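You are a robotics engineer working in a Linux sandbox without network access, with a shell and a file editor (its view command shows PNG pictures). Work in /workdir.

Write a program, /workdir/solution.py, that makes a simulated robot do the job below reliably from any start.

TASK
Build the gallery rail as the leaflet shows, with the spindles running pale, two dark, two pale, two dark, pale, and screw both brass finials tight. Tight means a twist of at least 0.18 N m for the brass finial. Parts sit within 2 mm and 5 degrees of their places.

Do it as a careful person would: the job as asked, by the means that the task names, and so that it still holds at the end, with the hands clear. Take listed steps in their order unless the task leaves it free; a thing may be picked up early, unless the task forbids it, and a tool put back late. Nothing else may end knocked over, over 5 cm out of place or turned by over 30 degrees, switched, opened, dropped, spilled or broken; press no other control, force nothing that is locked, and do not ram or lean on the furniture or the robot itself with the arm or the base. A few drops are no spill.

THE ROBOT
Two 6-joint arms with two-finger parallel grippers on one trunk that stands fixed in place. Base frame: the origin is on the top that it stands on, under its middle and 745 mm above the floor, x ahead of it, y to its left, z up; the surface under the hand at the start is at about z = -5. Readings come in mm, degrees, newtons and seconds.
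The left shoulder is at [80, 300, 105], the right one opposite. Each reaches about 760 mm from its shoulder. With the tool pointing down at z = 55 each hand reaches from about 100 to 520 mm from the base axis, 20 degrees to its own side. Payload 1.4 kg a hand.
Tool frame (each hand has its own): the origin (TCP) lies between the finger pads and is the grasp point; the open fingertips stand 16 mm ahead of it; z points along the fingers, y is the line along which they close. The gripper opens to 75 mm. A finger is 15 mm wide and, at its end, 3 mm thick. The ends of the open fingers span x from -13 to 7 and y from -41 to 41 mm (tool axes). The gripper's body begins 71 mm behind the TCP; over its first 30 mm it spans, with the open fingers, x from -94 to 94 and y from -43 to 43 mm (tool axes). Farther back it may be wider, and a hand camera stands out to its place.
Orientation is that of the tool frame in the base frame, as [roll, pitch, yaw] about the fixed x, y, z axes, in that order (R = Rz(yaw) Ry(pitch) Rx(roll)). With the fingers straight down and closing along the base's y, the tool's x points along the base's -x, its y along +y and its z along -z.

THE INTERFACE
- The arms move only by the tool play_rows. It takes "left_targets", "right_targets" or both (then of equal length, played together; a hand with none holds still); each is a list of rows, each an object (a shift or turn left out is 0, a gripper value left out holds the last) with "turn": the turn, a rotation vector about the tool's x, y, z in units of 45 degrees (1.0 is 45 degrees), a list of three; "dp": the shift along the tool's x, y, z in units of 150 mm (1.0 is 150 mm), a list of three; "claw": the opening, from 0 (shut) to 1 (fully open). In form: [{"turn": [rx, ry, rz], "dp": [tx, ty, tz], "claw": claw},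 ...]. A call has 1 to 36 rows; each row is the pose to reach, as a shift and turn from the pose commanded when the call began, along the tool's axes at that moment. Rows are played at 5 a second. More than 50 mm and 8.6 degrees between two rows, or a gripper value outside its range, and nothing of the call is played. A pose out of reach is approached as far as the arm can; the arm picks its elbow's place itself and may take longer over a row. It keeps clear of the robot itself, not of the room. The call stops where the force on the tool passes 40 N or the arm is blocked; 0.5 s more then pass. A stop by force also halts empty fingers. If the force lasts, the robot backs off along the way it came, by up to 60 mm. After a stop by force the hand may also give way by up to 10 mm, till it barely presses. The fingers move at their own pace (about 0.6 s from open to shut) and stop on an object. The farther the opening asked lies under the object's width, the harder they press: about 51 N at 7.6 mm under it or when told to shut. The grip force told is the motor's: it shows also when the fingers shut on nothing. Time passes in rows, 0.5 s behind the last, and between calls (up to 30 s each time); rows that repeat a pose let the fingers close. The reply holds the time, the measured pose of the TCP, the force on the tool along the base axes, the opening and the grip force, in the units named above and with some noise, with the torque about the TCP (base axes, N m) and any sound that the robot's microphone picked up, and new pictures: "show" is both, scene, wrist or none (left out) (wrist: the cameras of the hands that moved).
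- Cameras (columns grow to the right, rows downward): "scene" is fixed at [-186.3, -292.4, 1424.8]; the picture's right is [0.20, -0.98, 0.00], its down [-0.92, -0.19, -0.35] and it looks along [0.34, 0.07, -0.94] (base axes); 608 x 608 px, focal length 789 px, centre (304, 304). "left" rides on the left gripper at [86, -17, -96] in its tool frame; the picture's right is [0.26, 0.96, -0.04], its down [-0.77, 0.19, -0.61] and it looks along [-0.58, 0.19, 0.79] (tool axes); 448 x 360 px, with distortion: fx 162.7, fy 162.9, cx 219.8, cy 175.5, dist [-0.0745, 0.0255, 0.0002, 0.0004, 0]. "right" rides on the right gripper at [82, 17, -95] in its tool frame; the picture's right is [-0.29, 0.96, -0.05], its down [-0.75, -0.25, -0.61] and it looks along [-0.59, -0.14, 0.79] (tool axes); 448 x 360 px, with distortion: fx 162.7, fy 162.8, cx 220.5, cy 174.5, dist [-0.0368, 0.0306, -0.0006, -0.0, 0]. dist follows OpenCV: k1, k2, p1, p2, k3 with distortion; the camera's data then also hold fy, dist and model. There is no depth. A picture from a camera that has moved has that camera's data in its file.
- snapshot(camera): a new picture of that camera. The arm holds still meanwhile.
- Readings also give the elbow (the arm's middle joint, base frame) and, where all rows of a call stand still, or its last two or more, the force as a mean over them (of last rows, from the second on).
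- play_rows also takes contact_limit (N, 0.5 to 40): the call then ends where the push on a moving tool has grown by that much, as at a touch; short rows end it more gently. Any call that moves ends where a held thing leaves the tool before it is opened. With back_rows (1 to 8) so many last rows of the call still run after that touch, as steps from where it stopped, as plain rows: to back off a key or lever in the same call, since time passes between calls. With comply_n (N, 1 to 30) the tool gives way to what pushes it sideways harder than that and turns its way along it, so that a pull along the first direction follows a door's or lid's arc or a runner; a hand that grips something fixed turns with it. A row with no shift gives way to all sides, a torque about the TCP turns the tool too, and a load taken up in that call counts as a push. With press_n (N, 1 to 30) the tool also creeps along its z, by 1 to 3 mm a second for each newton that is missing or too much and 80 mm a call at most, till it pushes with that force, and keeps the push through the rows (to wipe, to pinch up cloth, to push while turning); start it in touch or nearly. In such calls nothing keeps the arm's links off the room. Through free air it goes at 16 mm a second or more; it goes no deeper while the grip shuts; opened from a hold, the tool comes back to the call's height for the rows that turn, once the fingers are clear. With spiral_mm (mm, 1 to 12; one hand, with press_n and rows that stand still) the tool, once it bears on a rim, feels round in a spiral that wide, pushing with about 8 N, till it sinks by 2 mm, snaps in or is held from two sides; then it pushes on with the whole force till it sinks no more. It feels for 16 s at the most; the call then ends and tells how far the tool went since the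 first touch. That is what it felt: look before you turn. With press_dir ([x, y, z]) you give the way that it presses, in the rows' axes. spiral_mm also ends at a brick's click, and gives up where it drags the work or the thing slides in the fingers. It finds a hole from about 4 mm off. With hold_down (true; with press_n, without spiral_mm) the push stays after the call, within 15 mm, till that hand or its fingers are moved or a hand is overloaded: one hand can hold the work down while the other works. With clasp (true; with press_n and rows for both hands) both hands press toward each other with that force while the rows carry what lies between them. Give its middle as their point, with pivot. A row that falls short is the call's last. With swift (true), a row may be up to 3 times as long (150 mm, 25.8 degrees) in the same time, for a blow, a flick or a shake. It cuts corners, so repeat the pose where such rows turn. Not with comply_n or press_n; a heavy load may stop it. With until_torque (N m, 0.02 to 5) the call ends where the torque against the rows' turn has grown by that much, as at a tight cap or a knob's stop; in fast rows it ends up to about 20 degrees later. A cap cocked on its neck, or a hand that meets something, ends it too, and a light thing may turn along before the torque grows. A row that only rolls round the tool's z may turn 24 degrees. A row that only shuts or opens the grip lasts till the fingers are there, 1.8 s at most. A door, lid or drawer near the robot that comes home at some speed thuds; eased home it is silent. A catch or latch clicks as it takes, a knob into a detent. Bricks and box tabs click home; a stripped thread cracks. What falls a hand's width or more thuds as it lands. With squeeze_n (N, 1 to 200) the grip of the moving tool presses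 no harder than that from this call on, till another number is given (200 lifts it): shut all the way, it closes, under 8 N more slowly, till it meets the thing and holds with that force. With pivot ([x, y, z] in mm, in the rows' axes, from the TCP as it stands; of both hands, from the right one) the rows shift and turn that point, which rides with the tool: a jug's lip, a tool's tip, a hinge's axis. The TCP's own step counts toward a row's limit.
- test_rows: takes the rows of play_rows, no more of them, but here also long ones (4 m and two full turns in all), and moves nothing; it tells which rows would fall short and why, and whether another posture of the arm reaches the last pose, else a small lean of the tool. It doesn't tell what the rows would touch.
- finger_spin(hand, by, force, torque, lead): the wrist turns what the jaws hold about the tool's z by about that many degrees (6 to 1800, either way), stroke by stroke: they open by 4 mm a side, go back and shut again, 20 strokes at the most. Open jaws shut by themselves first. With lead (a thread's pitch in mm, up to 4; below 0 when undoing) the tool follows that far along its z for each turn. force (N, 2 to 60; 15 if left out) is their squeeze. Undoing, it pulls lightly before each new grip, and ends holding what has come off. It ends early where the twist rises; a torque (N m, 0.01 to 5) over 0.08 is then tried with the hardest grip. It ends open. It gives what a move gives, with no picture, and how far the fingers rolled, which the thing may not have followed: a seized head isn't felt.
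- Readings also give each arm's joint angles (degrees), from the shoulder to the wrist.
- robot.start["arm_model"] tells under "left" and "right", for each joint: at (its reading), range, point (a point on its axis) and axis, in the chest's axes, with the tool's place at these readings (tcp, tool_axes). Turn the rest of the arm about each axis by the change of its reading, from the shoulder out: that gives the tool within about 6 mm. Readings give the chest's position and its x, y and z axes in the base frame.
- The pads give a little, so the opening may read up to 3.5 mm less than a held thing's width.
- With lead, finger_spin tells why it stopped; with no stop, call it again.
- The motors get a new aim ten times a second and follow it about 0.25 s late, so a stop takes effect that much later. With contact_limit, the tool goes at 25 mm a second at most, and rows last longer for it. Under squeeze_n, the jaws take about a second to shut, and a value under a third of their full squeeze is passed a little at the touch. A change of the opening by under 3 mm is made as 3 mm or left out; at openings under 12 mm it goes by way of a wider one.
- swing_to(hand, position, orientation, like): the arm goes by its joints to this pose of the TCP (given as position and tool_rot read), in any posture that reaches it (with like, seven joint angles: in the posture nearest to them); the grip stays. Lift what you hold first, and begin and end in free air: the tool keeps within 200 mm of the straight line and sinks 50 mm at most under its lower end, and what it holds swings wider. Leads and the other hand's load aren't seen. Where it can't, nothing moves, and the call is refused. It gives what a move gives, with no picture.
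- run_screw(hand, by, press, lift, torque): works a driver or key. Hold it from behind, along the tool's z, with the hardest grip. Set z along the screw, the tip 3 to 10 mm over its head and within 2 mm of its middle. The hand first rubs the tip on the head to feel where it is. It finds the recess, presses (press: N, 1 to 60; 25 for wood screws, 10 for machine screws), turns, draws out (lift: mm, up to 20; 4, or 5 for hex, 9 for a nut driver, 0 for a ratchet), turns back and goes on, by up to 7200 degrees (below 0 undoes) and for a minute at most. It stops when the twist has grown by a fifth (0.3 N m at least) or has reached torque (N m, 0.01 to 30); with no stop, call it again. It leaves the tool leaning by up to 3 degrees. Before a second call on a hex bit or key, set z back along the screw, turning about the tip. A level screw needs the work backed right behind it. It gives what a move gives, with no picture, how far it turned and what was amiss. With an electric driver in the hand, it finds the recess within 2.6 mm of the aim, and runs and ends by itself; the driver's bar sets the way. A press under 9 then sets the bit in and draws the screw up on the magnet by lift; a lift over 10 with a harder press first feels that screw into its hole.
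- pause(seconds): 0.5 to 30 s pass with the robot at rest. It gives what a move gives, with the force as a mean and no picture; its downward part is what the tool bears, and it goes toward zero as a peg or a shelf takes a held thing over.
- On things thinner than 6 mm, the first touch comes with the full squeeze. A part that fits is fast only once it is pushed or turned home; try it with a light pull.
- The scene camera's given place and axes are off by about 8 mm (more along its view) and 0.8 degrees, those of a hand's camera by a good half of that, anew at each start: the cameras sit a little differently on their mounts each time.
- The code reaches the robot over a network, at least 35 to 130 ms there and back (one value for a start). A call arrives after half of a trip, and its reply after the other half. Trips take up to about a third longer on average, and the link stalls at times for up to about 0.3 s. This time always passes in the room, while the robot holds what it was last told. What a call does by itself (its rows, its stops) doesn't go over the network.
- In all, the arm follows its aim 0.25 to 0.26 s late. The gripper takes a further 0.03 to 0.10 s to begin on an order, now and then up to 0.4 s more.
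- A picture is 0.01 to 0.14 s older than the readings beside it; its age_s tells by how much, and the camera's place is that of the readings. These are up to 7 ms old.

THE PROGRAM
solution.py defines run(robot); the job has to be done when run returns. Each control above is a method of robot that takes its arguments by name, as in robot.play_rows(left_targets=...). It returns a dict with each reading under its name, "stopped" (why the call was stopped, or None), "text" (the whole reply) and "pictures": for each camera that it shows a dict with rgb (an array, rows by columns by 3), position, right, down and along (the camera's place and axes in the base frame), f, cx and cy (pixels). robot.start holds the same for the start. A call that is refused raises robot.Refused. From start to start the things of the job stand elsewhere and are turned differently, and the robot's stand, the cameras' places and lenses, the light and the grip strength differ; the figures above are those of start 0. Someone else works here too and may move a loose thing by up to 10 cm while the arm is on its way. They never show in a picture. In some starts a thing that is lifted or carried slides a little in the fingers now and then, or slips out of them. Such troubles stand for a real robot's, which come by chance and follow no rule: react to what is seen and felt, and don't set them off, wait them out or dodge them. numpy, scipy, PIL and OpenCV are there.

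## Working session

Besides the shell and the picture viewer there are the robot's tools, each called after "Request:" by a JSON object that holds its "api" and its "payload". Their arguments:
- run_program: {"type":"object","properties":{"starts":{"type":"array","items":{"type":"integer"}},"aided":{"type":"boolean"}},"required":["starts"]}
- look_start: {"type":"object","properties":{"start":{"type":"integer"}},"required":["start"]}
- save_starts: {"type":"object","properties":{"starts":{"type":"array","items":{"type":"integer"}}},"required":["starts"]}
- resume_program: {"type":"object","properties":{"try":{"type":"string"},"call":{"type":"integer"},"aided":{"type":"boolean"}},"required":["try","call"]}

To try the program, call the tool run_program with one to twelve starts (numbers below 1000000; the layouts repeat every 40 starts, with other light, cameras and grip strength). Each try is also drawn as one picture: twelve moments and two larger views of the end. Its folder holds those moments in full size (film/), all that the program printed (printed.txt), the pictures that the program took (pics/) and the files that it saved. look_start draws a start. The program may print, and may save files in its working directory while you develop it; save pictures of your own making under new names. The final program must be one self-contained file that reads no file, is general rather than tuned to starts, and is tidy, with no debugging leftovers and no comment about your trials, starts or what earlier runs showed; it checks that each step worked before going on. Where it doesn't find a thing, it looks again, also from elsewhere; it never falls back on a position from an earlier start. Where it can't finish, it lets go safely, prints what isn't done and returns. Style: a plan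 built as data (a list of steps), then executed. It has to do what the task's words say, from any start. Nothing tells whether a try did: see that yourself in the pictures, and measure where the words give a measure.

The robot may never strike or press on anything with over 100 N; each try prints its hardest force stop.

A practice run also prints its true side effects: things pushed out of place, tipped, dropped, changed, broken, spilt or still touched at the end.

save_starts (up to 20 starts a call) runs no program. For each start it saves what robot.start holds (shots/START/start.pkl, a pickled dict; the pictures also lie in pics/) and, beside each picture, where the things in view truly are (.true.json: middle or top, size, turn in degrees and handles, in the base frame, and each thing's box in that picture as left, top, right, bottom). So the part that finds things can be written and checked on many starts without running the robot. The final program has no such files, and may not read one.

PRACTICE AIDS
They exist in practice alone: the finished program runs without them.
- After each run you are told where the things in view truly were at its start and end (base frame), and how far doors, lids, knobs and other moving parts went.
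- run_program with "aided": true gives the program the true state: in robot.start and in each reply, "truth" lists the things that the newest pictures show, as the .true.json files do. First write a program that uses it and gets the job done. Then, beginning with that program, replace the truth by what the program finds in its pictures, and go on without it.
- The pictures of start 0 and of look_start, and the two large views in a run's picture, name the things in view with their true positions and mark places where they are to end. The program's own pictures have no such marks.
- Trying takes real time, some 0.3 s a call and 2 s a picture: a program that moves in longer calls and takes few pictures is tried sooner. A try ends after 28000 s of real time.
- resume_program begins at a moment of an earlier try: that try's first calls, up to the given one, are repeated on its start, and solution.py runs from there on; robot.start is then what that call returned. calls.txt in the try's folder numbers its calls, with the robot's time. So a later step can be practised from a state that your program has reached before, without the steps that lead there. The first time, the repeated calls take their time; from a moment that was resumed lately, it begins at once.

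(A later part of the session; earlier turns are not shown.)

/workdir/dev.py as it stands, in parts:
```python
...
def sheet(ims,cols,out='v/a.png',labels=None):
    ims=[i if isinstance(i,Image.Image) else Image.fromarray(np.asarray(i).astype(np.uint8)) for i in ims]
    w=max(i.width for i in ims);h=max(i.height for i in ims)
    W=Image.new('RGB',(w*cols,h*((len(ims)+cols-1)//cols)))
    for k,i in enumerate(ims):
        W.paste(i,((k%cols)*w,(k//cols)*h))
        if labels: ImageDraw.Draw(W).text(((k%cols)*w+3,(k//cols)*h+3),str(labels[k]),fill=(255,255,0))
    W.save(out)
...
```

```bash
cd /workdir && cat src/f_calibration.py src/g_paths.py src/h_arm.py
```

```text
# ----------------------------------------------------------------------------- what the readings miss

ERROR_SPREAD = np.array([1.2, 0.8, 0.8, 2, 2, 3] + [0.4] * 3 + [0.5] * 3 + [4.0] * 3)      # joint offsets, sag, camera mount
JOINT_PLAY = np.array([0.17, 0.12, 0.12, 0.17, 0.2, 0.2])
BOARD_SPREAD = np.array([15.0, 15, 5, 3])
TABLE_HEIGHT = -5.0


def true_joints(side, joints, errors):
    sag = errors[..., 6:9] * gravity_torques(side, joints)
    return joints + errors[..., :6] + sag @ np.eye(6)[1:4]


@dataclass
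class Sighting:
    """The board as a hand's camera saw it."""
    side: int
    joints: np.ndarray
    board: np.ndarray
    information: np.ndarray


class Calibration:
    """Finds the board's place and each arm's errors from all sightings of the board."""

    def __init__(self, mounts):
        self.mounts = mounts
        self.values = np.zeros(4 + 2 * len(ERROR_SPREAD))
        self.values[2] = BOARD_THICKNESS + TABLE_HEIGHT
        self.expected = self.values.copy()
        self.spread = np.concatenate([BOARD_SPREAD, ERROR_SPREAD, ERROR_SPREAD])
        self.covariance = np.diag(self.spread ** 2)
        self.sightings = []

    @staticmethod
    def columns(side):
        """Where the board's place and this arm's errors stand among the values."""
        return np.concatenate([np.arange(4), 4 + np.arange(len(ERROR_SPREAD)) + len(ERROR_SPREAD) * (side < 0)])

    def errors(self, side):
        return self.values[self.columns(side)[4:]]

    def board(self):
        return flat(self.values[:4])

    def expect_board(self, spot):
        self.values[:4] = self.expected[:4] = spot

    def knows(self, arm):
        return arm is not None and sum(sighting.side == arm.side for sighting in self.sightings) >= 4

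    def mount(self, side):
        return nudged(self.mounts[side], self.errors(side)[9:])

    def predict(self, side, joints):
        """The board in the camera's frame at each of these readings, and its step for each value."""
        values = self.values[self.columns(side)]
        values = values + np.vstack([0 * values, 0.01 * np.eye(len(values))])[:, None]
        tools = tool_pose(side, true_joints(side, joints, values[..., 4:]))
        boards = inverse(tools @ nudged(self.mounts[side], values[..., 13:])) @ flat(values[..., :4])
        return boards[0], np.moveaxis(difference(boards[0], boards[1:]), 0, -1) / 0.01

    @staticmethod
    def play(slopes):
        """The covariance of the board's step that the joints' play makes."""
        return slopes[..., 4:10] * JOINT_PLAY ** 2 @ np.swapaxes(slopes[..., 4:10], -1, -2)

    def doubt(self, side, joints):
        """The covariance of the board's step from where a picture at these readings should show it."""
        slopes, columns = self.predict(side, joints[None])[1][0], self.columns(side)
        return slopes @ self.covariance[np.ix_(columns, columns)] @ slopes.T + self.play(slopes)

    def weigh(self, side, sightings):
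        boards, slopes = self.predict(side, np.array([sighting.joints for sighting in sightings]))
        misses = difference(boards, np.array([sighting.board for sighting in sightings]))
        information = np.array([sighting.information for sighting in sightings])
        return misses, slopes, information @ np.linalg.inv(np.eye(6) + self.play(slopes) @ information)

    def add(self, sighting):
        """Takes a sighting in; gives the joints' play that explains what is left of it."""
        self.sightings.append(sighting)
        for _ in range(3 if len(self.sightings) < 20 else 1):
            information, pull = np.diag(self.spread ** -2), (self.expected - self.values) / self.spread ** 2
            for side in {sighting.side for sighting in self.sightings}:
                misses, slopes, weights = self.weigh(side, [each for each in self.sightings if each.side == side])
                surprise = np.einsum("ni,nij,nj->n", misses, weights, misses)
                weights = weights / (1 + surprise / (20 + 3 * np.median(surprise)))[:, None, None]
                columns = self.columns(side)
                information[np.ix_(columns, columns)] += np.einsum("nia,nij,njb->ab", slopes, weights, slopes)
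                pull[columns] += np.einsum("nia,nij,nj->a", slopes, weights, misses)
            self.covariance = np.linalg.inv(information)
            self.values = self.values + self.covariance @ pull
        miss, slopes, weights = (each[0] for each in self.weigh(sighting.side, [sighting]))
        return JOINT_PLAY ** 2 * (slopes[:, 4:10].T @ weights @ miss)

# ----------------------------------------------------------------------------- finding ways

SWEEP = np.array([6.0, 6, 6, 3.5, 3, 2.5])      # about how far a degree of each joint moves the hand
JOINT_RESERVE = np.array([3.0, 3, 22, 2, 12, 3])
ROBOT_GAP, TRAVEL_GAP = 35.0, 18.0


class Trouble(Exception):
    """A step cannot go on as planned."""


def in_range(joints, reserve=0.0):
    low, high = JOINT_LOW + JOINT_RESERVE + reserve, JOINT_HIGH - np.minimum(JOINT_RESERVE, 12) - reserve
    return ((joints >= low) & (joints <= high)).all(-1)


def effort(start, end):
    return norm((end - start) * SWEEP)


def stretch(start, end, spacing=10.0):
    return np.linspace(start, end, int(effort(start, end) / spacing) + 2)


@dataclass
class Room:
    """What one arm has to keep clear of, in the base frame."""
    side: int
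    carried: np.ndarray         # balls that cover the hand and its load, in the tool frame
    table: float
    boxes: list
    robot: np.ndarray           # balls that cover the rest of the robot

    def clearance(self, joints):
        """The smallest gap at each of these postures; a gap to the robot counts for less."""
        balls = arm_balls(self.side, joints, self.carried)
        trunk, links = len(LINK_BALLS[0]), sum(map(len, LINK_BALLS))
        own, balls = balls[:, :trunk + len(LINK_BALLS[1])], balls[:, trunk:]
        centres, radii = balls[..., :3], balls[..., 3]
        gaps = centres[..., 2] - radii - self.table
        for part in self.boxes:
            near = centres[..., 2] - radii < part.corners()[:, 2].max() + 2 * TRAVEL_GAP
            gaps[near] = np.minimum(gaps[near], part.distance(centres[near]) - radii[near])
        bulky = balls[:, radii[0] > 8]
        others = (cdist(bulky[..., :3].reshape(-1, 3), self.robot[:, :3]) - self.robot[:, 3]).min(1)
        others = (others.reshape(len(balls), -1) - bulky[..., 3]).min(1)
        hand = balls[:, links - trunk:][:, self.carried[:, 3] > 8]
        itself = (norm(hand[:, :, None, :3] - own[:, None, :, :3]) - hand[:, :, None, 3] - own[:, None, :, 3]).min((1, 2))
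        return np.minimum(gaps.min(1), np.minimum(others - ROBOT_GAP + TRAVEL_GAP, itself))

    def way(self, start, goal):
        """Postures that lead from one to the other through free air; it may be tight near both ends."""
        ends = np.array([start, goal])
        tight = self.clearance(ends) - 1

        def free_part(one, other):
            path = stretch(one, other)
            needed = np.minimum((tight + 0.12 * effort(ends, path[:, None])).min(1), TRAVEL_GAP)
            return path[:np.append(self.clearance(path) < needed, True).argmax()], len(path)

        def free(one, other):
            path, length = free_part(one, other)
            return len(path) == length

        def grow(tree, target):
            branch = min(tree, key=lambda branch: effort(branch[-1], target))
            path, length = free_part(branch[-1], target)
            if len(path) > 2 or len(path) == length:
                tree.append(branch + [path[-1 if len(path) == length else -2]])
            return len(path) == length

        trees = [[start]], [[goal]]
        for number in range(400):
            one, other = trees[number % 2], trees[1 - number % 2]
            if number:
                target = start + RANDOM.random() * (goal - start) + RANDOM.normal(size=6) * min(8 + number / 2, 45)
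                grow(one, np.clip(target, JOINT_LOW + JOINT_RESERVE, JOINT_HIGH - np.minimum(JOINT_RESERVE, 12)))
            if grow(other, one[-1][-1]):
                return shortened(trees[0][-1] + trees[1][-1][::-1][1:], free)
        raise Trouble("there is no free way for the arm")


def shortened(corners, free):
    for _ in range(25 * (len(corners) > 2)):
        first, last = np.sort(RANDOM.integers(len(corners) - 1, size=2))
        one, other = (corners[index] + RANDOM.random() * (corners[index + 1] - corners[index]) for index in (first, last))
        if first < last and free(one, other):
            corners = corners[:first + 1] + [one, other] + corners[last + 1:]
    return np.vstack([stretch(one, other, 5.0) for one, other in zip(corners, corners[1:])])

# ----------------------------------------------------------------------------- the robot at work

ROW_SHIFT, ROW_TURN, MOST_ROWS = 44.0, 7.6, 36
TABLE = -BOARD_THICKNESS


class Bench:
    """The robot and what is known of the things before it.  Poses are in the board's frame."""

    def __init__(self, robot):
        self.robot, self.reply = robot, robot.start
        self.arms = [Arm(self, name) for name in SIDES]
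        self.calibration = Calibration({arm.side: inverse(arm.read_tool()) @ camera_pose(robot.start["pictures"][arm.name])
                                        for arm in self.arms})
        self.things = []
        self.board_found = False

    def call(self, control, **arguments):
        try:
            self.reply = getattr(self.robot, control)(**arguments)
        except self.robot.Refused as refusal:
            raise Trouble(f"the robot refused a move ({refusal})") from refusal
        return self.reply

    def base(self):
        return inverse(self.calibration.board())

    def but(self, *things):
        return [thing for thing in self.things if thing not in things]

    def all_of(self, *shapes):
        return [thing for thing in self.things if thing.shape in shapes]

    def blank_robot(self, view, own=None):
        """Marks the pixels that the robot fills."""
        pieces = [part.moved(self.base()).corners() for part in FOOT_PLATES]
        balls = [TRUNK_BALLS]
        for arm in self.arms:
            if arm is own:
                tool = view.frame @ inverse(self.calibration.mount(arm.side))
                pieces += [place(tool, piece) for piece in hand_outlines(arm.opening)]
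            balls.append(arm_balls(arm.side, arm.true(arm.joints), arm.balls()[:0 if arm is own else None]))
        view.blind |= view.mask(pieces, margin=3 if self.calibration.knows(own) else 8)
        view.blind |= view.mask([], move_balls(self.base(), np.vstack(balls)), margin=3)


class Arm:
    def __init__(self, bench, name):
        self.bench, self.name, self.side = bench, name, SIDES[name]
        self.trim = np.zeros(6)     # the joints' play, as last seen
        self.held, self.grip = None, None

    def reading(self, name):
        return self.bench.reply[f"{self.name}_{name}"]

    def read_tool(self):
        return pose(Rotation.from_euler("xyz", self.reading("tool_rot"), degrees=True).as_matrix(), self.reading("position"))

    @property
    def joints(self):
        joints = joints_for(self.side, self.read_tool())
        return joints if np.isfinite(joints).all() else np.delete(self.reading("joint angles"), 2)

    @property
    def opening(self):
        return self.reading("gripper_width")

    def true(self, joints):
        return true_joints(self.side, joints, self.bench.calibration.errors(self.side)) + self.trim

    def tool(self, joints=None):
        """Where the tool truly is at these readings."""
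        return self.bench.base() @ tool_pose(self.side, self.true(self.joints if joints is None else joints))

    def posture(self, tools):
        """The readings at which the tool truly is at these poses."""
        wanted = joints = joints_for(self.side, self.bench.calibration.board() @ tools)
        known = np.isfinite(wanted).all(-1, keepdims=True)
        wanted = joints = np.where(known, wanted, JOINT_LOW - 90)
        for _ in range(2):
            joints = joints + wanted - self.true(joints)
        return joints

    def balls(self, opening=None, load=None):
        """Balls that cover the hand and a load, which is a shape and its frame in the tool's."""
        balls = hand_balls(self.side, self.opening if opening is None else opening)
        return balls if load is None else np.vstack([balls, move_balls(load[1], load[0].balls)])

    def load(self):
        return self.held and (self.held.shape, self.grip)

    def room(self, opening=None, load=None, without=(), alone=False):
        """What this arm has to keep clear of; alone leaves out the other arm, which can make way."""
        board = self.bench.calibration.board()
        boxes = [part.moved(board) for thing in self.bench.but(*without) for part in thing.boxes()]
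        other, = (arm for arm in self.bench.arms if arm is not self)
        rest = arm_balls(other.side, other.true(other.joints), other.balls(load=other.load()))
        robot = np.vstack([TRUNK_BALLS, rest[:len(LINK_BALLS[0])] if alone else rest[rest[:, 3] > 8]])
        return Room(self.side, self.balls(opening, load), origin(board)[2] + TABLE, boxes + FOOT_PLATES, robot)

    def send(self, postures, openings=None, **options):
        """Plays one row for each posture; tells why the robot stopped, if it did."""
        for first in range(0, len(postures), MOST_ROWS):
            steps = difference(self.read_tool(), tool_pose(self.side, postures[first:first + MOST_ROWS]))
            rows = [{"turn": list(step[:3] / 45), "dp": list(step[3:] / 150)} for step in steps]
            if openings is not None:
                for row, opening in zip(rows, np.broadcast_to(openings, len(postures))[first:]):
                    row["claw"] = float(np.clip(opening / FULL_OPENING, 0, 1))
            reply = self.bench.call("play_rows", **{f"{self.name}_targets": rows}, **options)
            if reply["stopped"]:
                trace(self.name, "stopped:", reply["stopped"], self.reading("contact_force"))  # dev
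                return reply["stopped"]
        return None

    def follow(self, path, speed=1.0, opening=None, **options):
        """Moves along postures that lie close together, at a share of the top speed."""
        tools = tool_pose(self.side, path)
        steps = difference(tools[:-1], tools[1:])
        clock = np.append(0, np.cumsum(np.maximum(norm(steps[:, :3]) / ROW_TURN, norm(steps[:, 3:]) / ROW_SHIFT)) / speed)
        ticks = np.linspace(0, clock[-1], int(clock[-1]) + 2)[1:]
        return self.send(np.column_stack([np.interp(ticks, clock, column) for column in path.T]), opening, **options)

    def line(self, target, speed=0.4, **options):
        """Takes the tool straight to a pose."""
        start = self.tool()
        step = difference(start, target)
        path = self.posture(blend(start, target, np.linspace(0, 1, int(max(norm(step[:3]), norm(step[3:]) / 4)) + 2)))
        if not ((path > JOINT_LOW - 4) & (path < JOINT_HIGH + 4)).all():
            raise Trouble(f"the {self.name} arm does not reach that far")
        return self.follow(path, speed, **options)

    def settle(self, target, within=0.6, tries=4):
        """Works off what the joints' friction leaves between the tool and a pose."""
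        for _ in range(tries):
            miss = difference(self.tool(), target)
            if norm(miss[3:]) < within and norm(miss[:3]) < within:
                return
            self.line(target)

    def travel(self, goal, opening=None):
        """Goes to a posture through free air."""
        self.trim = np.zeros(6)
        for _ in range(4):
            widest = self.opening if opening is None else max(opening, self.opening)
            path = self.room(widest, self.load()).way(self.true(self.joints), self.true(goal))
            stopped = self.follow(path + np.linspace(self.joints - path[0], goal - path[-1], len(path)), opening=opening)
            if stopped:
                raise Trouble(f"the {self.name} arm was stopped on its way ({stopped})")
            if effort(self.joints, goal) < 25:
                return
            trace(self.name, "fell short", self.joints - goal, self.bench.reply["text"][:300])  # dev
        raise Trouble(f"the {self.name} arm does not get where it should")

    def fingers(self, opening):
        self.send(np.array([self.joints] * 3), opening)

    def look(self):
        """A picture from this hand; where it shows the board, it also improves the calibration."""
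        calibration = self.bench.calibration
        picture = self.bench.robot.snapshot(camera=self.name)["pictures"][self.name]
        joints = joints_for(self.side, camera_pose(picture) @ inverse(calibration.mounts[self.side]))
        view = View(picture, self.tool(joints) @ calibration.mount(self.side), self, joints)
        self.bench.blank_robot(view, self)
        if self.bench.board_found:
            self.sight_board(view)
        seen(view)  # dev
        return view

    def sight_board(self, view):
        calibration = self.bench.calibration
        doubt = calibration.doubt(self.side, view.joints)
        view.frame = self.tool(view.joints) @ calibration.mount(self.side)
        covers = self.bench.but(*self.bench.all_of(BOARD))
        if self.held:
            covers = covers + [Thing(self.held.shape, self.tool(view.joints) @ self.grip)]
        found = align(view, doubt, covers)
        step = difference(AS_IS, found.frame)
        view.anchored = found.matched >= 45 and found.share >= 0.72 and step @ np.linalg.solve(doubt, step) < 45
        if found.matched > 20: trace(self.name, "board", found.matched, found.share, step, step @ np.linalg.solve(doubt, step))  # dev
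        if view.anchored:
            self.trim = calibration.add(Sighting(self.side, view.joints, inverse(view.frame) @ found.frame, found.information))
            view.frame = self.tool(view.joints) @ calibration.mount(self.side)


def align(view, doubt, covers):
    """Where the view shows the board, whose step from its expected pose has this covariance."""
    spread, prior = np.linalg.cholesky(doubt), np.linalg.inv(doubt) / 3
    if np.sqrt(np.trace(doubt[3:, 3:])) < 6 or view.hidden(BOARD.inside, []).mean() > 0.85:
        return fit([view], BOARD_TOP, AS_IS, prior, covers)
    covered, holes = view.coverage(view.colour_map("warm"), BOARD, AS_IS), view.hole_map()

    def score(steps):
        frames = nudged(AS_IS, steps @ spread.T)
        return covered(frames) + view.look_up(holes, view.project(place(frames, HOLES))).mean(-1) - norm(steps) ** 2 / 200

    fits = []
    while len(fits) < 4 and not any(each.share > 0.9 for each in fits):
        guess = nudged(AS_IS, spread @ climb(score, RANDOM.normal(size=(500, 6)), 0.6, kept=15)[0])
        fits += [fit([view], BOARD_TOP, guess, prior, moved(covers, guess), reaches)
                 for reaches in ((3, 3, 2, 2), (6, 5, 4, 3, 2, 2))]
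    return max(fits, key=lambda each: each.share)


def moved(things, frame):
    return [Thing(thing.shape, frame @ thing.frame) for thing in things]
```

```bash
cd /workdir && cat src/i_survey.py shim.py replay.py dev.py build.py exp/s1.py t5.py lst.py; ls runs runs/008_start9
```

```text
# ----------------------------------------------------------------------------- finding things

LOOKOUT = np.array([0.0, -28, 112, 84, 90, 0])
SWINGS = (55, 0, -55)
LOOSE_THINGS = ((LEAFLET, 1), (RAIL, 1), (SPINDLE_BLOCK, 1), (POST_BLOCK, 1), (POST, 2), (FINIAL, 2))
WORK_AREA = np.array([[-120.0, -900], [850, 900]])
RESTING = looseness((0.3, 0.3, 10), (10, 10, 1.5))


def lookout(swing):
    return LOOKOUT + swing * np.eye(6)[0]


def sweep(bench, swings=SWINGS):
    """Pictures all round each arm, from close above its own foot; the arms end parked."""
    views = []
    for arm in bench.arms:
        for swing in swings:
            arm.travel(lookout(swing), FULL_OPENING if arm.held is None else None)
            views.append(arm.look())
    return views


def overview(bench):
    """The scene camera's picture, set right by the board."""
    picture = bench.robot.snapshot(camera="scene")["pictures"]["scene"]
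    view = View(picture, bench.base() @ camera_pose(picture))
    bench.blank_robot(view)
    if bench.board_found:
        slopes = difference(AS_IS, view.frame @ inverse(nudged(view.frame, np.eye(6) * 0.01))).T / 0.01
        doubt = slopes @ np.linalg.inv(looseness(0.8, 9)) @ slopes.T
        view.frame = inverse(align(view, doubt, bench.but(*bench.all_of(BOARD))).frame) @ view.frame
    seen(view)  # dev
    return view


def strewn(bench, count):
    """Random spots (x, y, z, heading) on the table before the robot."""
    spots = RANDOM.uniform([*WORK_AREA[0], 0, -180], [*WORK_AREA[1], 0, 180], (count, 4))
    spots[:, :2], spots[:, 2] = place(bench.base(), spots[:, :3])[:, :2], TABLE
    return spots


def scattered(centre, reach, count):
    return RANDOM.uniform([-reach, -reach, 0, -180], [reach, reach, 0, 180], (count, 4)) + (*centre[:2], TABLE, 0)


def search(views, shape, known, spots):
    """The spot and stance in which the views show the shape best, and how clearly (up to 1 a view)."""
    images = [view.colour_map(shape.colour, known) for view in views]
    spread = np.array([1, 1, 0, 0]) * np.median(shape.size) / 4 + [2, 2, 0, 1200 / shape.size.max()]
    found = []
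    for stance in shape.stances:
        def score(spots):
            return sum(view.presence(image, shape, flat(spots) @ stance) for view, image in zip(views, images))

        cores = place(flat(spots) @ stance, shape.middle + (shape.inside[:8] - shape.middle) / 2)
        promise = sum(view.look_up(image, view.project(cores)).mean(-1) for view, image in zip(views, images))
        spot, clarity = climb(score, spots[np.argsort(-promise)[:len(spots) // 25 + 100]], spread)
        found.append((clarity, spot, stance))
    return sorted(found, key=lambda each: -each[0])


def find_board(bench, views):
    """Makes the board the frame of everything; its row of holes is on the robot's side."""
    images = [view.colour_map("warm") for view in views]
    spots = RANDOM.uniform([100, -500, 0, -180], [600, 500, 0, 0], (6000, 4))
    spot, clarity = climb(lambda spots: sum(view.presence(image, BOARD, flat(spots)) for view, image in zip(views, images)),
                          spots, [20, 20, 0, 6])
    trace("board", spot, clarity)  # dev
    if clarity < 0.6:
        return False
    order = np.argsort([-view.presence(image, BOARD, flat([spot]))[0] for view, image in zip(views, images)])
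    bench.calibration.expect_board(spot + bench.calibration.values[:4])
    bench.things = [Thing(BOARD, AS_IS), Thing(CLAMPS, AS_IS)] + [Thing(ROD, shift(rod)) for rod in RODS]
    for view in (views[index] for index in order):
        if view.arm:
            view.arm.trim = np.zeros(6)
            view.arm.sight_board(view)
    bench.board_found = bool(bench.calibration.sightings)
    return bench.board_found


def viewpoints(arm, target, distances, without=(), count=2500):
    """Postures from which the hand's camera has a clear view of a point."""
    leans = RANDOM.normal(size=(count, 3)) * (22, 22, 0)
    tools = pose(rotation(leans)) @ turn(UP, RANDOM.uniform(-180, 180, count)) @ TOOL_DOWN
    cameras = tools @ arm.bench.calibration.mount(arm.side)
    ways = unit(RANDOM.uniform([-0.55, -0.7, 1], [0.55, -0.2, 1], (count, 3)))
    ways = (cameras[:, :3, :3] @ ways[..., None])[..., 0]
    eyes = target - ways * RANDOM.uniform(*distances, (count, 1))
    postures = arm.posture(shift(eyes - origin(cameras)) @ tools)
    good = in_range(postures, 4) & (ways[:, 2] < -0.55)
    for thing in arm.bench.but(*without):
        for part in thing.boxes():
            good &= part.entry(eyes, target - eyes, margin=6) > 0.97
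    postures, eyes = postures[good], eyes[good]
    if len(postures):
        good = arm.room(FULL_OPENING, arm.load(), alone=True).clearance(arm.true(postures)) > 2 * TRAVEL_GAP
        postures, eyes = postures[good], eyes[good]
    return postures, eyes


def calibrate(bench, arm, count=6):
    """Looks at the board from postures that differ as much as they can."""
    views = []
    for _ in range(count):
        targets = [point + 20 * Y for point in (RODS[0] * 0.7, 0 * X, RODS[1] * 0.7)]
        postures = np.vstack([viewpoints(arm, target + UP, (210, 330), count=1200)[0] for target in targets])
        postures = postures[origin(arm.tool(postures))[:, 2] > 130]
        if not len(postures):
            break
        earlier = np.array([each.joints for each in bench.calibration.sightings if each.side == arm.side] + [LOOKOUT])
        novelty = cdist(postures * (1, 1, 1, 1, 1.5, 0.7), earlier * (1, 1, 1, 1, 1.5, 0.7)).min(1)
        arm.travel(postures[(novelty - effort(arm.joints, postures) / 40).argmax()])
        views.append(arm.look())
    arm.travel(lookout(SWINGS[-1]))
    return views


def refresh(bench, views):
    """Gives earlier hand pictures the benefit of the calibration as it now stands."""
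    for view in views:
        if view.arm:
            view.arm.trim = np.zeros(6)
            view.frame = view.arm.tool(view.joints) @ bench.calibration.mount(view.arm.side)


def pin_down(bench, views, shape, candidates, others):
    """Fits the shape's outline at each of the candidates, either way round; gives the best pose and fit."""
    fits = []
    for clarity, spot, stance in candidates:
        if clarity > max(0.3, candidates[0][0] - 0.35 * len(views)):
            endwise = abs(stance[2, 2]) < 0.5 and shape is not POST_BLOCK
            for swing in (0, 180) if endwise else (0, 30, 60) if shape is POST else (0,):
                result = fit(views, shape, flat(spot + (0, 0, 0, swing)), RESTING, others, (6, 4, 3, 2, 2), stance)
                fits.append((result.frame @ stance, result))
    return max(fits, key=lambda each: each[1].share * min(each[1].matched, 12), default=(None, None))


def take_stock(bench, views):
    """Finds all loose things in the views; gives the names of those that are missing."""
    bench.things = bench.all_of(BOARD, CLAMPS, ROD)
    missing = []
    for shape, count in LOOSE_THINGS:
        for _ in range(count):
            candidates = search(views, shape, bench.things, strewn(bench, 60000))
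            clarity, spot, stance = candidates[0]
            trace(shape.name, round(clarity, 2), place(bench.calibration.board(), [spot[:3]])[0], [round(c[0], 2) for c in candidates])  # dev
            if clarity < 0.9:
                missing.append(shape.name)
                continue
            showing = [view for view in views if view.arm and not view.hidden(spot[None, :3] + 30 * UP, bench.things)[0]]
            nearest = sorted(showing, key=lambda view: norm(view.eye - spot[:3]))[:4]
            frame, result = pin_down(bench, nearest, shape, candidates, bench.things)
            trace("   fit", result and (result.matched, round(result.share, 2)))  # dev
            bench.things.append(Thing(shape, frame if result and result.share > 0.5 else flat(spot) @ stance))
            if shape is SPINDLE_BLOCK:
                bench.things += [Thing(SPINDLE, bench.things[-1].frame @ shift(hole)) for hole in BLOCK_HOLES]
    return missing


def survey(bench):
    for arm in bench.arms:
        arm.line(shift((-25, 0, 45)) @ arm.tool(), speed=0.6)
    views = sweep(bench) + [overview(bench)]
    if not find_board(bench, views):
        views += sweep(bench, (80, 28, -28, -80))
        if not find_board(bench, views):
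            raise Trouble("the board is nowhere to be seen")
    views = [view for view in views if view.arm] + [overview(bench)]
    refresh(bench, views)
    take_stock(bench, views)
    for arm in bench.arms:
        views += calibrate(bench, arm)
    views = [view for view in views if view.arm] + [overview(bench)]
    refresh(bench, views)
    missing = take_stock(bench, views)
    trace("missing", missing, bench.calibration.values[:4], bench.calibration.errors(1), bench.calibration.errors(-1))  # dev
    return views

# ---- development harness (not part of the final program)
import pickle, time, traceback, os
np.set_printoptions(suppress=True, linewidth=220, precision=2)
_T0 = time.time(); _REC = None; VIEWS = []
def trace(*a):
    f = lambda x: round(float(x), 2) if isinstance(x, (float, np.floating)) else [f(y) for y in x] if isinstance(x, (list, tuple)) else x
    line = f"[{_REC.count if _REC else 0} {_REC.clock if _REC else 0:.0f}s] " + " ".join(str(f(x)) for x in a)
    if os.environ.get('REPLAY'): print(line, flush=True)
    else: open('trace.txt', 'a').write(line + "\n")
def seen(view):
    if os.environ.get('KEEP'): VIEWS.append(view)
class Recorder:
    def __init__(s, robot):
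        s.robot, s.start, s.Refused, s.log, s.count, s.clock, s.truth = robot, robot.start, robot.Refused, [], 0, 0, {}
    def __getattr__(s, name):
        def call(**kw):
            try: r = getattr(s.robot, name)(**kw)
            except s.Refused as e:
                s.log.append((name, kw, str(e))); raise
            s.log.append((name, kw, r)); s.count += 1; s.clock = r.get('clock', s.clock)
            if r.get('truth') is not None and r.get('pictures'): s.truth = r['truth']
            return r
        return call
def truth_of(bench, name):
    out = []
    for t in _REC.truth or []:
        if name in t['name'] and ('block' in name or 'block' not in t['name']):
            out.append((place(bench.base(), [t['centre']])[0], t['tilt'], t['yaw']))
    return out
SHAPES = {k: v for k, v in list(globals().items()) if isinstance(v, Shape)}
def save_state(bench, tag, extra=None):
    nm = {id(v): k for k, v in SHAPES.items()}; c = bench.calibration
    th = lambda t: (nm[id(t.shape)], {k: v for k, v in t.__dict__.items() if k != 'shape'})
    st = dict(things=[th(t) for t in bench.things], arms=[(a.trim, a.held and th(a.held), a.grip) for a in bench.arms], extra=extra,
              cal={k: v for k, v in c.__dict__.items() if k != 'sightings'}, sightings=[tuple(x.__dict__.values()) for x in c.sightings],
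              reply={k: v for k, v in bench.reply.items() if k != 'pictures'}, count=_REC.count, random=RANDOM.bit_generator.state,
              other={k: v for k, v in bench.__dict__.items() if k not in ('robot', 'reply', 'arms', 'calibration', 'things')})
    if not os.environ.get('REPLAY'): pickle.dump(st, open(f'state_{_REC.count}.pkl', 'wb'))
    trace('state', tag)
def load_state(robot, path):
    st = pickle.load(open(path, 'rb')); b = Bench.__new__(Bench); b.robot, b.reply = robot, st['reply']; b.__dict__.update(st['other'])
    def th(t):
        x = Thing(SHAPES[t[0]], None); x.__dict__.update(t[1]); return x
    b.arms = [Arm(b, n) for n in SIDES]; b.things = [th(t) for t in st['things']]
    for a, (trim, held, grip) in zip(b.arms, st['arms']): a.trim, a.held, a.grip = trim, held and th(held), grip
    b.calibration = Calibration(None); b.calibration.__dict__.update(st['cal']); b.calibration.sightings = [Sighting(*x) for x in st['sightings']]
    RANDOM.bit_generator.state = st['random']; _REC.count = st['count']
    return b, st['extra']
_run = run
def run(robot):
    global _REC
    _REC = Recorder(robot)
    try: _run(_REC)
    except Exception as e: trace(traceback.format_exc()); print('CRASH', repr(e)[:200])
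    finally:
        trace('real', round(time.time() - _T0), 'cpu', round(time.process_time()))
        if not os.environ.get('REPLAY'): pickle.dump(dict(start=robot.start, log=_REC.log), open('log.pkl', 'wb'))
"""replay(run_dir) runs solution.py against the recorded replies"""
import os,sys,types,pickle,glob
os.environ['REPLAY']='1'
class End(BaseException): pass
class Fake:
    class Refused(Exception): pass
    def __init__(s,D,first=0,last=None): s.start=D['start'];s.log=D['log'][:last];s.i=first
    def __getattr__(s,name):
        def call(**kw):
            if s.i>=len(s.log): raise End()
            n,k,r=s.log[s.i];s.i+=1
            if n!=name: print('DIVERGED',s.i,n,name);raise End()
            if isinstance(r,str): raise s.Refused(r)
            return r
        return call
def module():
    m=types.ModuleType('sol');sys.modules['sol']=m
    exec(compile(open('/workdir/solution.py').read(),'/workdir/solution.py','exec'),m.__dict__);return m.__dict__
def log(run): return pickle.load(open(glob.glob(f'/workdir/runs/{run}/log.pkl' if 'start' in str(run) else f'/workdir/runs/{int(run):03d}_*/log.pkl')[0],'rb'))
def replay(run,G=None,first=0,last=None):
    G=G or module()
    try: G['run'](Fake(log(run),first,last))
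    except End: pass
    return G
if __name__=='__main__': replay(sys.argv[1])
from PIL import Image,ImageDraw
import numpy as np,pickle
np.set_printoptions(suppress=True,linewidth=200,precision=2)
def sheet(ims,cols,out='v/a.png',labels=None):
    ims=[i if isinstance(i,Image.Image) else Image.fromarray(np.asarray(i).astype(np.uint8)) for i in ims]
    w=max(i.width for i in ims);h=max(i.height for i in ims)
    W=Image.new('RGB',(w*cols,h*((len(ims)+cols-1)//cols)))
    for k,i in enumerate(ims):
        W.paste(i,((k%cols)*w,(k//cols)*h))
        if labels: ImageDraw.Draw(W).text(((k%cols)*w+3,(k//cols)*h+3),str(labels[k]),fill=(255,255,0))
    W.save(out)
def zoom(rgb,box,s,gamma=1):
    a=(255*(np.asarray(rgb)/255.)**gamma).astype(np.uint8)
    i=Image.fromarray(a).crop(box);return i.resize((int(i.width*s),int(i.height*s)),Image.BICUBIC)
def load(*fs):
    g={}
    for f in fs: exec(open(f).read(),g)
    return g
def rect(c,F,ur,vr,s,step=20,gamma=.6):
    """picture on the plane z=0 of frame F; u to the right, v up"""
    u=np.arange(ur[0],ur[1],1/s);v=np.arange(vr[1],vr[0],-1/s);U,V=np.meshgrid(u,v)
    P=np.stack([U,V,0*U],-1)@F[:3,:3].T+F[:3,3]
    import cv2
    m=c.proj(P).astype(np.float32)
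    o=cv2.remap(c.rgb,m[...,0],m[...,1],cv2.INTER_CUBIC)
    im=Image.fromarray((255*(o/255.)**gamma).astype(np.uint8));d=ImageDraw.Draw(im)
    for a in range(int(np.ceil(ur[0]/step))*step,int(ur[1]),step):
        d.text(((a-ur[0])*s+2,0),str(a),fill=(255,255,0))
        for b in range(int(np.ceil(vr[0]/step))*step,int(vr[1]),step):
            x,y=(a-ur[0])*s,(vr[1]-b)*s;d.ellipse([x-1.2,y-1.2,x+1.2,y+1.2],fill=(255,0,0) if a and b else (0,255,255))
    for b in range(int(np.ceil(vr[0]/step))*step,int(vr[1]),step): d.text((0,(vr[1]-b)*s-5),str(b),fill=(255,255,0))
    return im
import glob as _g
def mods(upto='z'):
    import types,sys
    m=types.ModuleType('sol');sys.modules['sol']=m
    for f in sorted(_g.glob('/workdir/src/[a-z]_*.py')):
        if f.split('/')[-1][0]<=upto: exec(compile(open(f).read(),f,'exec'),m.__dict__)
    return m.__dict__
def overlay(view,items,s=2,crop=None,gamma=.8,others=()):
    """items: (shape, frame)"""
    import sys;G=sys.modules['sol'].__dict__
    a=np.clip(view.rgb,0,255).copy();a[view.blind>0]=a[view.blind>0]*.7+[0,0,40]
    im=Image.fromarray((255*(a/255.)**gamma).astype(np.uint8))
    if crop is not None:
        c=view.project(np.array(crop[0],float));box=(int(c[0]-crop[1]),int(c[1]-crop[1]),int(c[0]-crop[1])+2*crop[1],int(c[1]-crop[1])+2*crop[1]);im=im.crop(box);o=np.array(box[:2])
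    else: o=np.zeros(2)
    im=im.resize((int(im.width*s),int(im.height*s)),Image.BICUBIC);d=ImageDraw.Draw(im)
    for k,(sh,F) in enumerate(items):
        p,n=view.outline(sh,F)
        if sh.marks: p=np.vstack([p,view.rims(sh,F)[0]])
        P=G['place'](F,p);hid=view.hidden(P,others)
        for (x,y),h in zip((view.project(P)-o+.5)*s,hid): d.rectangle([x-.6,y-.6,x+.6,y+.6],fill=(90,90,255) if h else (255,0,255))
    return im
"""build.py final | build.py [experiment.py]"""
import sys,glob,re
parts=[open(f).read() for f in sorted(glob.glob('/workdir/src/[a-z]_*.py'))]
text='\n\n\n'.join(p.strip('\n') for p in parts)+'\n'
if sys.argv[1:]==['final']:
    text=''.join(l for l in text.splitlines(True) if not l.rstrip().endswith('# dev'))
else:
    for f in sys.argv[1:]: text+='\n\n'+open(f).read()
    text+=open('/workdir/shim.py').read()
compile(text,'solution.py','exec')
open('/workdir/solution.py','w').write(text);print(len(text.splitlines()),'lines')
def run(robot):
    bench = Bench(robot)
    survey(bench)
    save_state(bench, 'survey')
from dev import *
import replay,os,sys
os.environ['KEEP']='1'
ims=[]
for run in sys.argv[1:]:
    G=replay.module();al=G['align'];ft=G['fit'];gs=[]
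    def fit(views,shape,guess,*a,**k): gs.append(guess);return ft(views,shape,guess,*a,**k)
    def align(view,doubt,covers):
        gs.clear();f=al(view,doubt,covers)
        if view.arm and f.matched>30 and f.share<.8: 
            im=overlay(view,[(G['BOARD_TOP'],f.frame)],1);ImageDraw.Draw(im).text((5,5),f'{run} {f.matched} {f.share:.2f}',fill=(255,255,0))
            rgb=view.rgb;view.rgb=np.dstack([view.colour_map('warm',covers)*120+128]*3);ims.extend([overlay(view,[(G['BOARD'],gs[0])],1),im]);view.rgb=rgb
        return f
    G['align']=align;G['fit']=fit
    replay.replay(run,G,last=15)
sheet(ims[:12],4)
import json,numpy as np
for s in range(40):
  T={}
  for c in ('scene','left','right'):
    for t in json.load(open(f'shots/{s}/pics/000_{c}.true.json'))['things']:
      T[(t['name'],tuple(t['centre']))]=t
  out=[]
  for (n,c),t in sorted(T.items()):
    if 'spindle' in n and 'block' not in n: 
        if t['tilt']: out.append('SPTILT')
        continue
    if n in('post block','gallery rail leaflet'): continue
    d=min(np.hypot(c[0]-60,c[1]-300),np.hypot(c[0]-60,c[1]+300))
    sn={'brass finial':'F','gallery post':'P','top rail':'R','spindle block':'B'}.get(n,n)
    out.append(f"{sn}({c[0]:.0f},{c[1]:.0f})r{d:.0f}"+(f"t{t['tilt']}" if t['tilt']!=(90 if sn=='F' else 0) else '')+(f"y{t['yaw']:.0f}" if sn=='R' else ''))
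  print(s,' '.join(out))
runs:
003_start9
004_start9
005_start9
006_start9
007_start9
008_start14
008_start2
008_start22
008_start31
008_start7
008_start9

runs/008_start9:
calls.txt
film
film.png
log.pkl
pics
printed.txt
solution.py
state_45.pkl
```

View /workdir/start0/pics/000_scene.png

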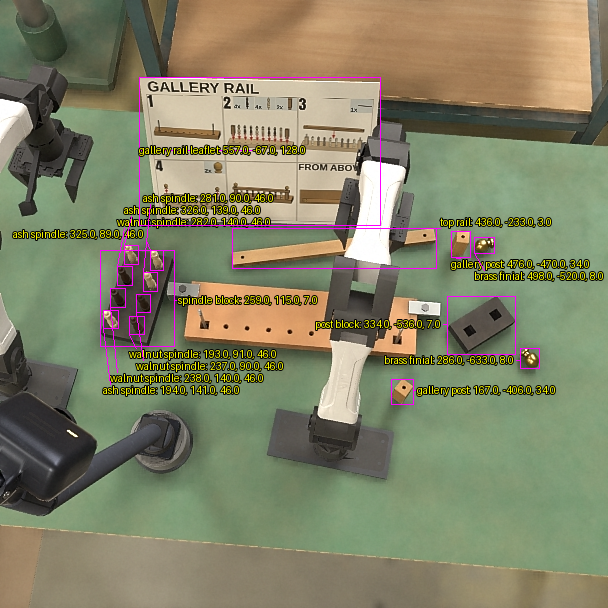

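```bash
cd /workdir && python lst.py; cat runs/008_start9/printed.txt | cut -c1-220 | head -60; cat runs/008_start9/calls.txt | tail -5 | cut -c1-200
```

```text
0 F(286,-633)r402 F(498,-520)r490 P(167,-406)r151 P(476,-470)r449 B(259,115)r272 R(436,-233)r382y109
1 F(166,-475)r205 P(129,-190)r130 P(414,-493)r403 B(399,128)r380 R(339,-232)r287y-107
2 F(494,-411)r448 F(696,-602)r704 P(361,-380)r311 P(413,-548)r431 B(179,-15)r309 R(458,-97)r447y-42
3 F(330,-303)r270 F(334,-536)r362 P(469,-619)r519 P(583,-653)r631 B(212,-4)r333 R(546,-179)r501y-55
4 F(477,-471)r451 F(587,-260)r529 P(286,-288)r226 P(363,-390)r316 B(280,375)r232 R(435,-8)r475y112
5 F(147,-612)r324 F(201,-350)r150 P(90,-469)r172 B(370,115)r361 R(440,-186)r397y-98
6 F(265,-370)r217 P(207,-174)r194 P(321,-448)r300 B(423,216)r373 R(500,-170)r459y-76
7 F(109,-465)r172 F(216,-243)r166 P(231,-380)r189 P(460,-487)r442t90 B(427,233)r373 R(473,-124)r449y-95
8 F(454,-81)r451 F(505,-118)r481 P(124,-2)r305 P(262,118)r272 B(352,529)r371 R(494,156)r457y-102
9 F(282,-363)r231 F(295,-523)r324 P(278,-424)r251 P(432,-207)r383 B(350,277)r291 R(214,-57)r288y88
10 F(264,-435)r245 F(482,-675)r565 P(417,-558)r440 P(432,-655)r514 B(197,123)r224 R(487,-247)r430y-71
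11 F(593,-135)r558 P(296,-84)r320 P(359,-245)r304 B(325,368)r274 R(444,56)r455y-82
12 F(124,-605)r312 F(253,-489)r270 P(182,-288)r123 P(239,-700)r438 B(311,97)r323 R(410,-172)r373y88
13 F(359,-341)r302 F(628,-430)r583 P(329,-520)r348 P(545,-394)r494 B(236,150)r231 R(518,-163)r478y-81
14 F(146,152)r171 F(177,287)r118 P(255,187)r225 P(502,24)r521 B(264,580)r346 R(458,292)r398y-86
15 F(339,-350)r283 F(486,-192)r439 P(403,106)r394 P(554,-343)r496 B(308,341)r251 R(211,-174)r197y-66
16 F(290,-263)r233 F(341,-536)r367 P(365,-592)r422 P(534,-490)r511 B(193,67)r268 R(463,-260)r405y-92
17 F(166,-13)r306 F(339,-142)r321 P(294,-266)r236 P(380,-247)r324 B(185,549)r279 R(401,187)r359y-84
18 F(421,-312)r361 F(507,5)r536 P(381,-288)r321 P(469,-108)r452 B(273,487)r283 R(174,-38)r286y115
19 F(457,-268)r398 F(464,-377)r411 P(229,-446)r223 P(352,-486)r346 B(327,218)r279 R(235,-178)r213y82
20 F(164,-139)r192 F(441,-343)r383 P(51,-128)r172t90 P(252,-534)r303 B(397,284)r337 R(395,-59)r413y-94
21 F(144,-228)r111 F(162,-87)r236 P(141,3)r308 P(175,-195)r156 B(483,375)r430 R(435,-19)r469y-92
22 F(196,-415)r178 F(289,-597)r375 P(240,-563)r319 P(263,-666)r419 B(346,124)r336 R(430,-168)r393y-74
23 F(265,-207)r225 F(364,-295)r304 P(302,-409)r265 P(455,-234)r400 B(450,324)r391 R(171,-11)r310y-84
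24 F(151,-447)r173 F(178,-303)r118 P(220,-728)r457 P(288,-499)r303 B(442,86)r438 R(468,-181)r425y-98
25 F(185,-130)r211 F(294,-65)r332 P(343,-410)r304 P(398,-397)r352 B(480,257)r422 R(494,-143)r462y-90
26 F(344,-320)r285 F(636,-315)r576 P(177,-74)r254 P(393,-281)r334 B(351,312)r291 R(470,-77)r467y-80
27 F(162,-530)r252 F(199,-204)r169 P(-23,-597)r308 P(135,-664)r372 B(298,74)r328 R(401,-269)r342y-89
28 F(166,33)r287 F(243,-184)r217 P(155,-19)r297 P(199,181)r183 B(257,590)r351 R(444,242)r388y-100
29 F(191,-233)r147 F(194,-310)r134 P(207,-447)r208 P(289,-290)r229 B(419,306)r359 R(443,-75)r444y-102
30 F(303,-323)r244 F(460,-642)r526 P(271,-95)r294 P(300,-475)r297 B(269,162)r250 R(489,-105)r471y-84
31 F(376,-538)r396 F(715,-312)r655 P(409,-313)r349 P(419,-478)r401 B(242,180)r218 R(467,-103)r452y-43
32 F(140,-238)r101 F(204,-357)r155 P(90,-464)r167 P(252,-561)r324 B(365,120)r354 R(428,-267)r369y-96
33 F(246,-73)r293 F(434,-433)r397 P(266,-448)r254 P(402,-579)r441 B(433,271)r374 R(437,-148)r406y-88
34 F(197,-349)r145 F(286,-327)r228 P(423,-361)r368 B(307,236)r255 R(486,-9)r516y105
35 F(131,102)r210 F(268,-309)r208 P(344,-163)r315 P(360,-60)r384 B(307,556)r356 R(481,201)r432y-105
36 F(367,-386)r319 F(499,-162)r460 P(339,-333)r281 P(425,-338)r367 B(419,264)r361 R(197,-63)r274y101
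37 F(295,-392)r252 F(500,-674)r577 P(337,-561)r381 P(639,-653)r678 B(295,93)r313 R(454,-204)r406y-53
38 F(141,-466)r185 F(309,-364)r257 P(220,-189)r195 P(472,-386)r421 B(243,193)r212 R(447,-57)r457y-95
39 F(229,-632)r373 F(235,-515)r277 P(248,-734)r473 P(496,-591)r524 B(290,106)r301 R(487,-220)r434y86
[15 16s] board [331.17 -88.47   0.   -91.23] 3.1065128
[15 16s] right board 132 1.0 [ 0.43  0.42 -0.27 -3.43 -0.12  5.57]
[15 16s] right board 173 0.99 [-0.53  1.03  0.05  2.99 -4.56  0.79]
[15 16s] left board 110 0.67 [  3.34   0.78   6.44   8.09  44.36 -39.15]
[15 16s] left board 116 1.0 [ -0.6   -4.81  -2.56  30.15 -20.21  55.27]
[15 16s] right board 10 0.77 [-0.07  0.04 -0.45  0.73  1.8   0.16]
[15 16s] left board 0 0.0 [0. 0. 0. 0. 0. 0.]
[16 16s] leaflet 2.37 [495.4   47.    -2.54] [np.float32(2.37)]
[16 16s]    fit (50, np.float64(0.42))
[16 16s] rail 4.56 [203.78 -57.84  -2.54] [np.float32(4.56)]
[16 16s]    fit (36, np.float64(0.34))
[16 16s] spindle block 2.58 [330.29 282.62  -2.54] [np.float32(2.58)]
[16 16s]    fit (73, np.float64(0.24))
[16 16s] post block 2.66 [ 489.21 -442.34   -2.54] [np.float32(2.66), np.float32(1.99), np.float32(1.3)]
[16 16s]    fit (70, np.float64(0.81))
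[16 16s] post 3.22 [ 427.14 -201.47   -2.54] [np.float32(3.22), np.float32(3.07), np.float32(2.92)]
[16 16s]    fit (44, np.float64(0.7))
[16 16s] post 2.95 [ 285.01 -427.81   -2.54] [np.float32(2.95), np.float32(2.92), np.float32(1.91)]
[16 16s]    fit (76, np.float64(0.6))
[16 16s] finial 3.97 [ 283.58 -363.36   -2.54] [np.float32(3.97), np.float32(3.97)]
[16 16s]    fit (24, np.float64(0.23))
[16 16s] finial 1.95 [ 293.32 -526.52   -2.54] [np.float32(1.95), np.float32(1.81)]
[16 16s]    fit (14, np.float64(0.48))
[18 34s] left board 145 0.68 [ -1.08  -1.35  -1.95   1.98  13.35 -11.53]
[20 40s] left board 152 1.0 [  0.69  -1.11  -0.64  -4.48 -11.26  31.6 ]
[22 44s] left board 93 0.54 [ 2.16 -1.59 -0.52 -1.82 -4.14  9.8 ]
[24 45s] left board 66 0.36 [ 5.27 -0.22  0.95 -0.09 -8.4   5.6 ]
[26 46s] left board 172 0.98 [ 1.44  0.43 -0.26  1.84  3.02  4.89]
[28 53s] left board 104 0.56 [-0.37  0.71 -0.3   2.42 -4.41 -6.66]
[31 62s] right board 76 1.0 [-0.13  0.78  0.01 -9.2   3.31  1.27]
[34 72s] right board 94 1.0 [-0.67  1.01  0.05 -5.99 -1.01  0.72]
[36 78s] right board 204 0.98 [-0.81 -0.3  -1.37  3.64 -2.24  4.02]
[38 84s] right board 168 0.99 [ 0.1   0.26 -0.77  3.45 -0.34 -2.55]
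[40 87s] right board 196 1.0 [-0.92 -0.67  0.14  1.1  -2.58 -1.24]
[43 96s] right board 118 1.0 [ 0.28  0.5  -0.86  0.69  1.07 -0.26]
[45 99s] leaflet 7.2 [512.15  32.51  -5.31] [np.float32(7.2)]
[45 99s]    fit (218, np.float64(0.74))
[45 99s] rail 13.79 [212.32 -59.86  -5.31] [np.float32(13.79)]
[45 99s]    fit (311, np.float64(0.57))
[45 99s] spindle block 8.83 [352.51 274.83  -5.31] [np.float32(8.83)]
[45 99s]    fit (268, np.float64(0.62))
[45 99s] post block 9.5 [ 483.6  -456.19   -5.31] [np.float32(9.5), np.float32(5.09), np.float32(2.38)]
[45 99s]    fit (119, np.float64(0.48))
[45 99s] post 10.74 [ 428.99 -211.77   -5.31] [np.float32(10.74), np.float32(10.11), np.float32(4.7)]
[45 99s]    fit (132, np.float64(0.65))
[45 99s] post 5.32 [ 273.24 -429.39   -5.31] [np.float32(5.32), np.float32(4.71), np.float32(4.71)]
[45 99s]    fit (102, np.float64(0.47))
[45 99s] finial 6.77 [ 280.89 -366.46   -5.31] [np.float32(6.77), np.float32(5.84)]
[45 99s]    fit (30, np.float64(0.24))
[45 99s] finial 3.13 [ 291.15 -526.42   -5.31] [np.float32(3.13), np.float32(2.3)]
[45 99s]    fit (19, np.float64(0.29))
[45 99s] missing [] [328.53 -89.23  22.69 -90.45] [ 1.57 -1.94  2.75 -1.33  1.88 -4.55  0.2  -0.4   1.38 -0.29 -0.09  0.15 -0.27  0.81  2.09] [-0.09 -0.56  0.62  0.33  1.23 -1.82  0.06  0.08 -0.23  0.07  0.68  0.57 -1.13
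[45 99s] state survey
[45 99s] real 101 cpu 34
41 95.3 s play_rows
42 96.3 s play_rows
43 96.5 s snapshot
44 99.4 s play_rows
45 99.5 s snapshot
```

```bash
cd /workdir && python - <<'E'
from dev import *
ims=[Image.open(f'shots/{s}/pics/000_scene.png').convert('RGB').resize((456,456)) for s in (2,3,7,12,14,20,21,24,31,32,37,22)]
sheet(ims,4,labels=(2,3,7,12,14,20,21,24,31,32,37,22))
E
```

```text
(no output)
```

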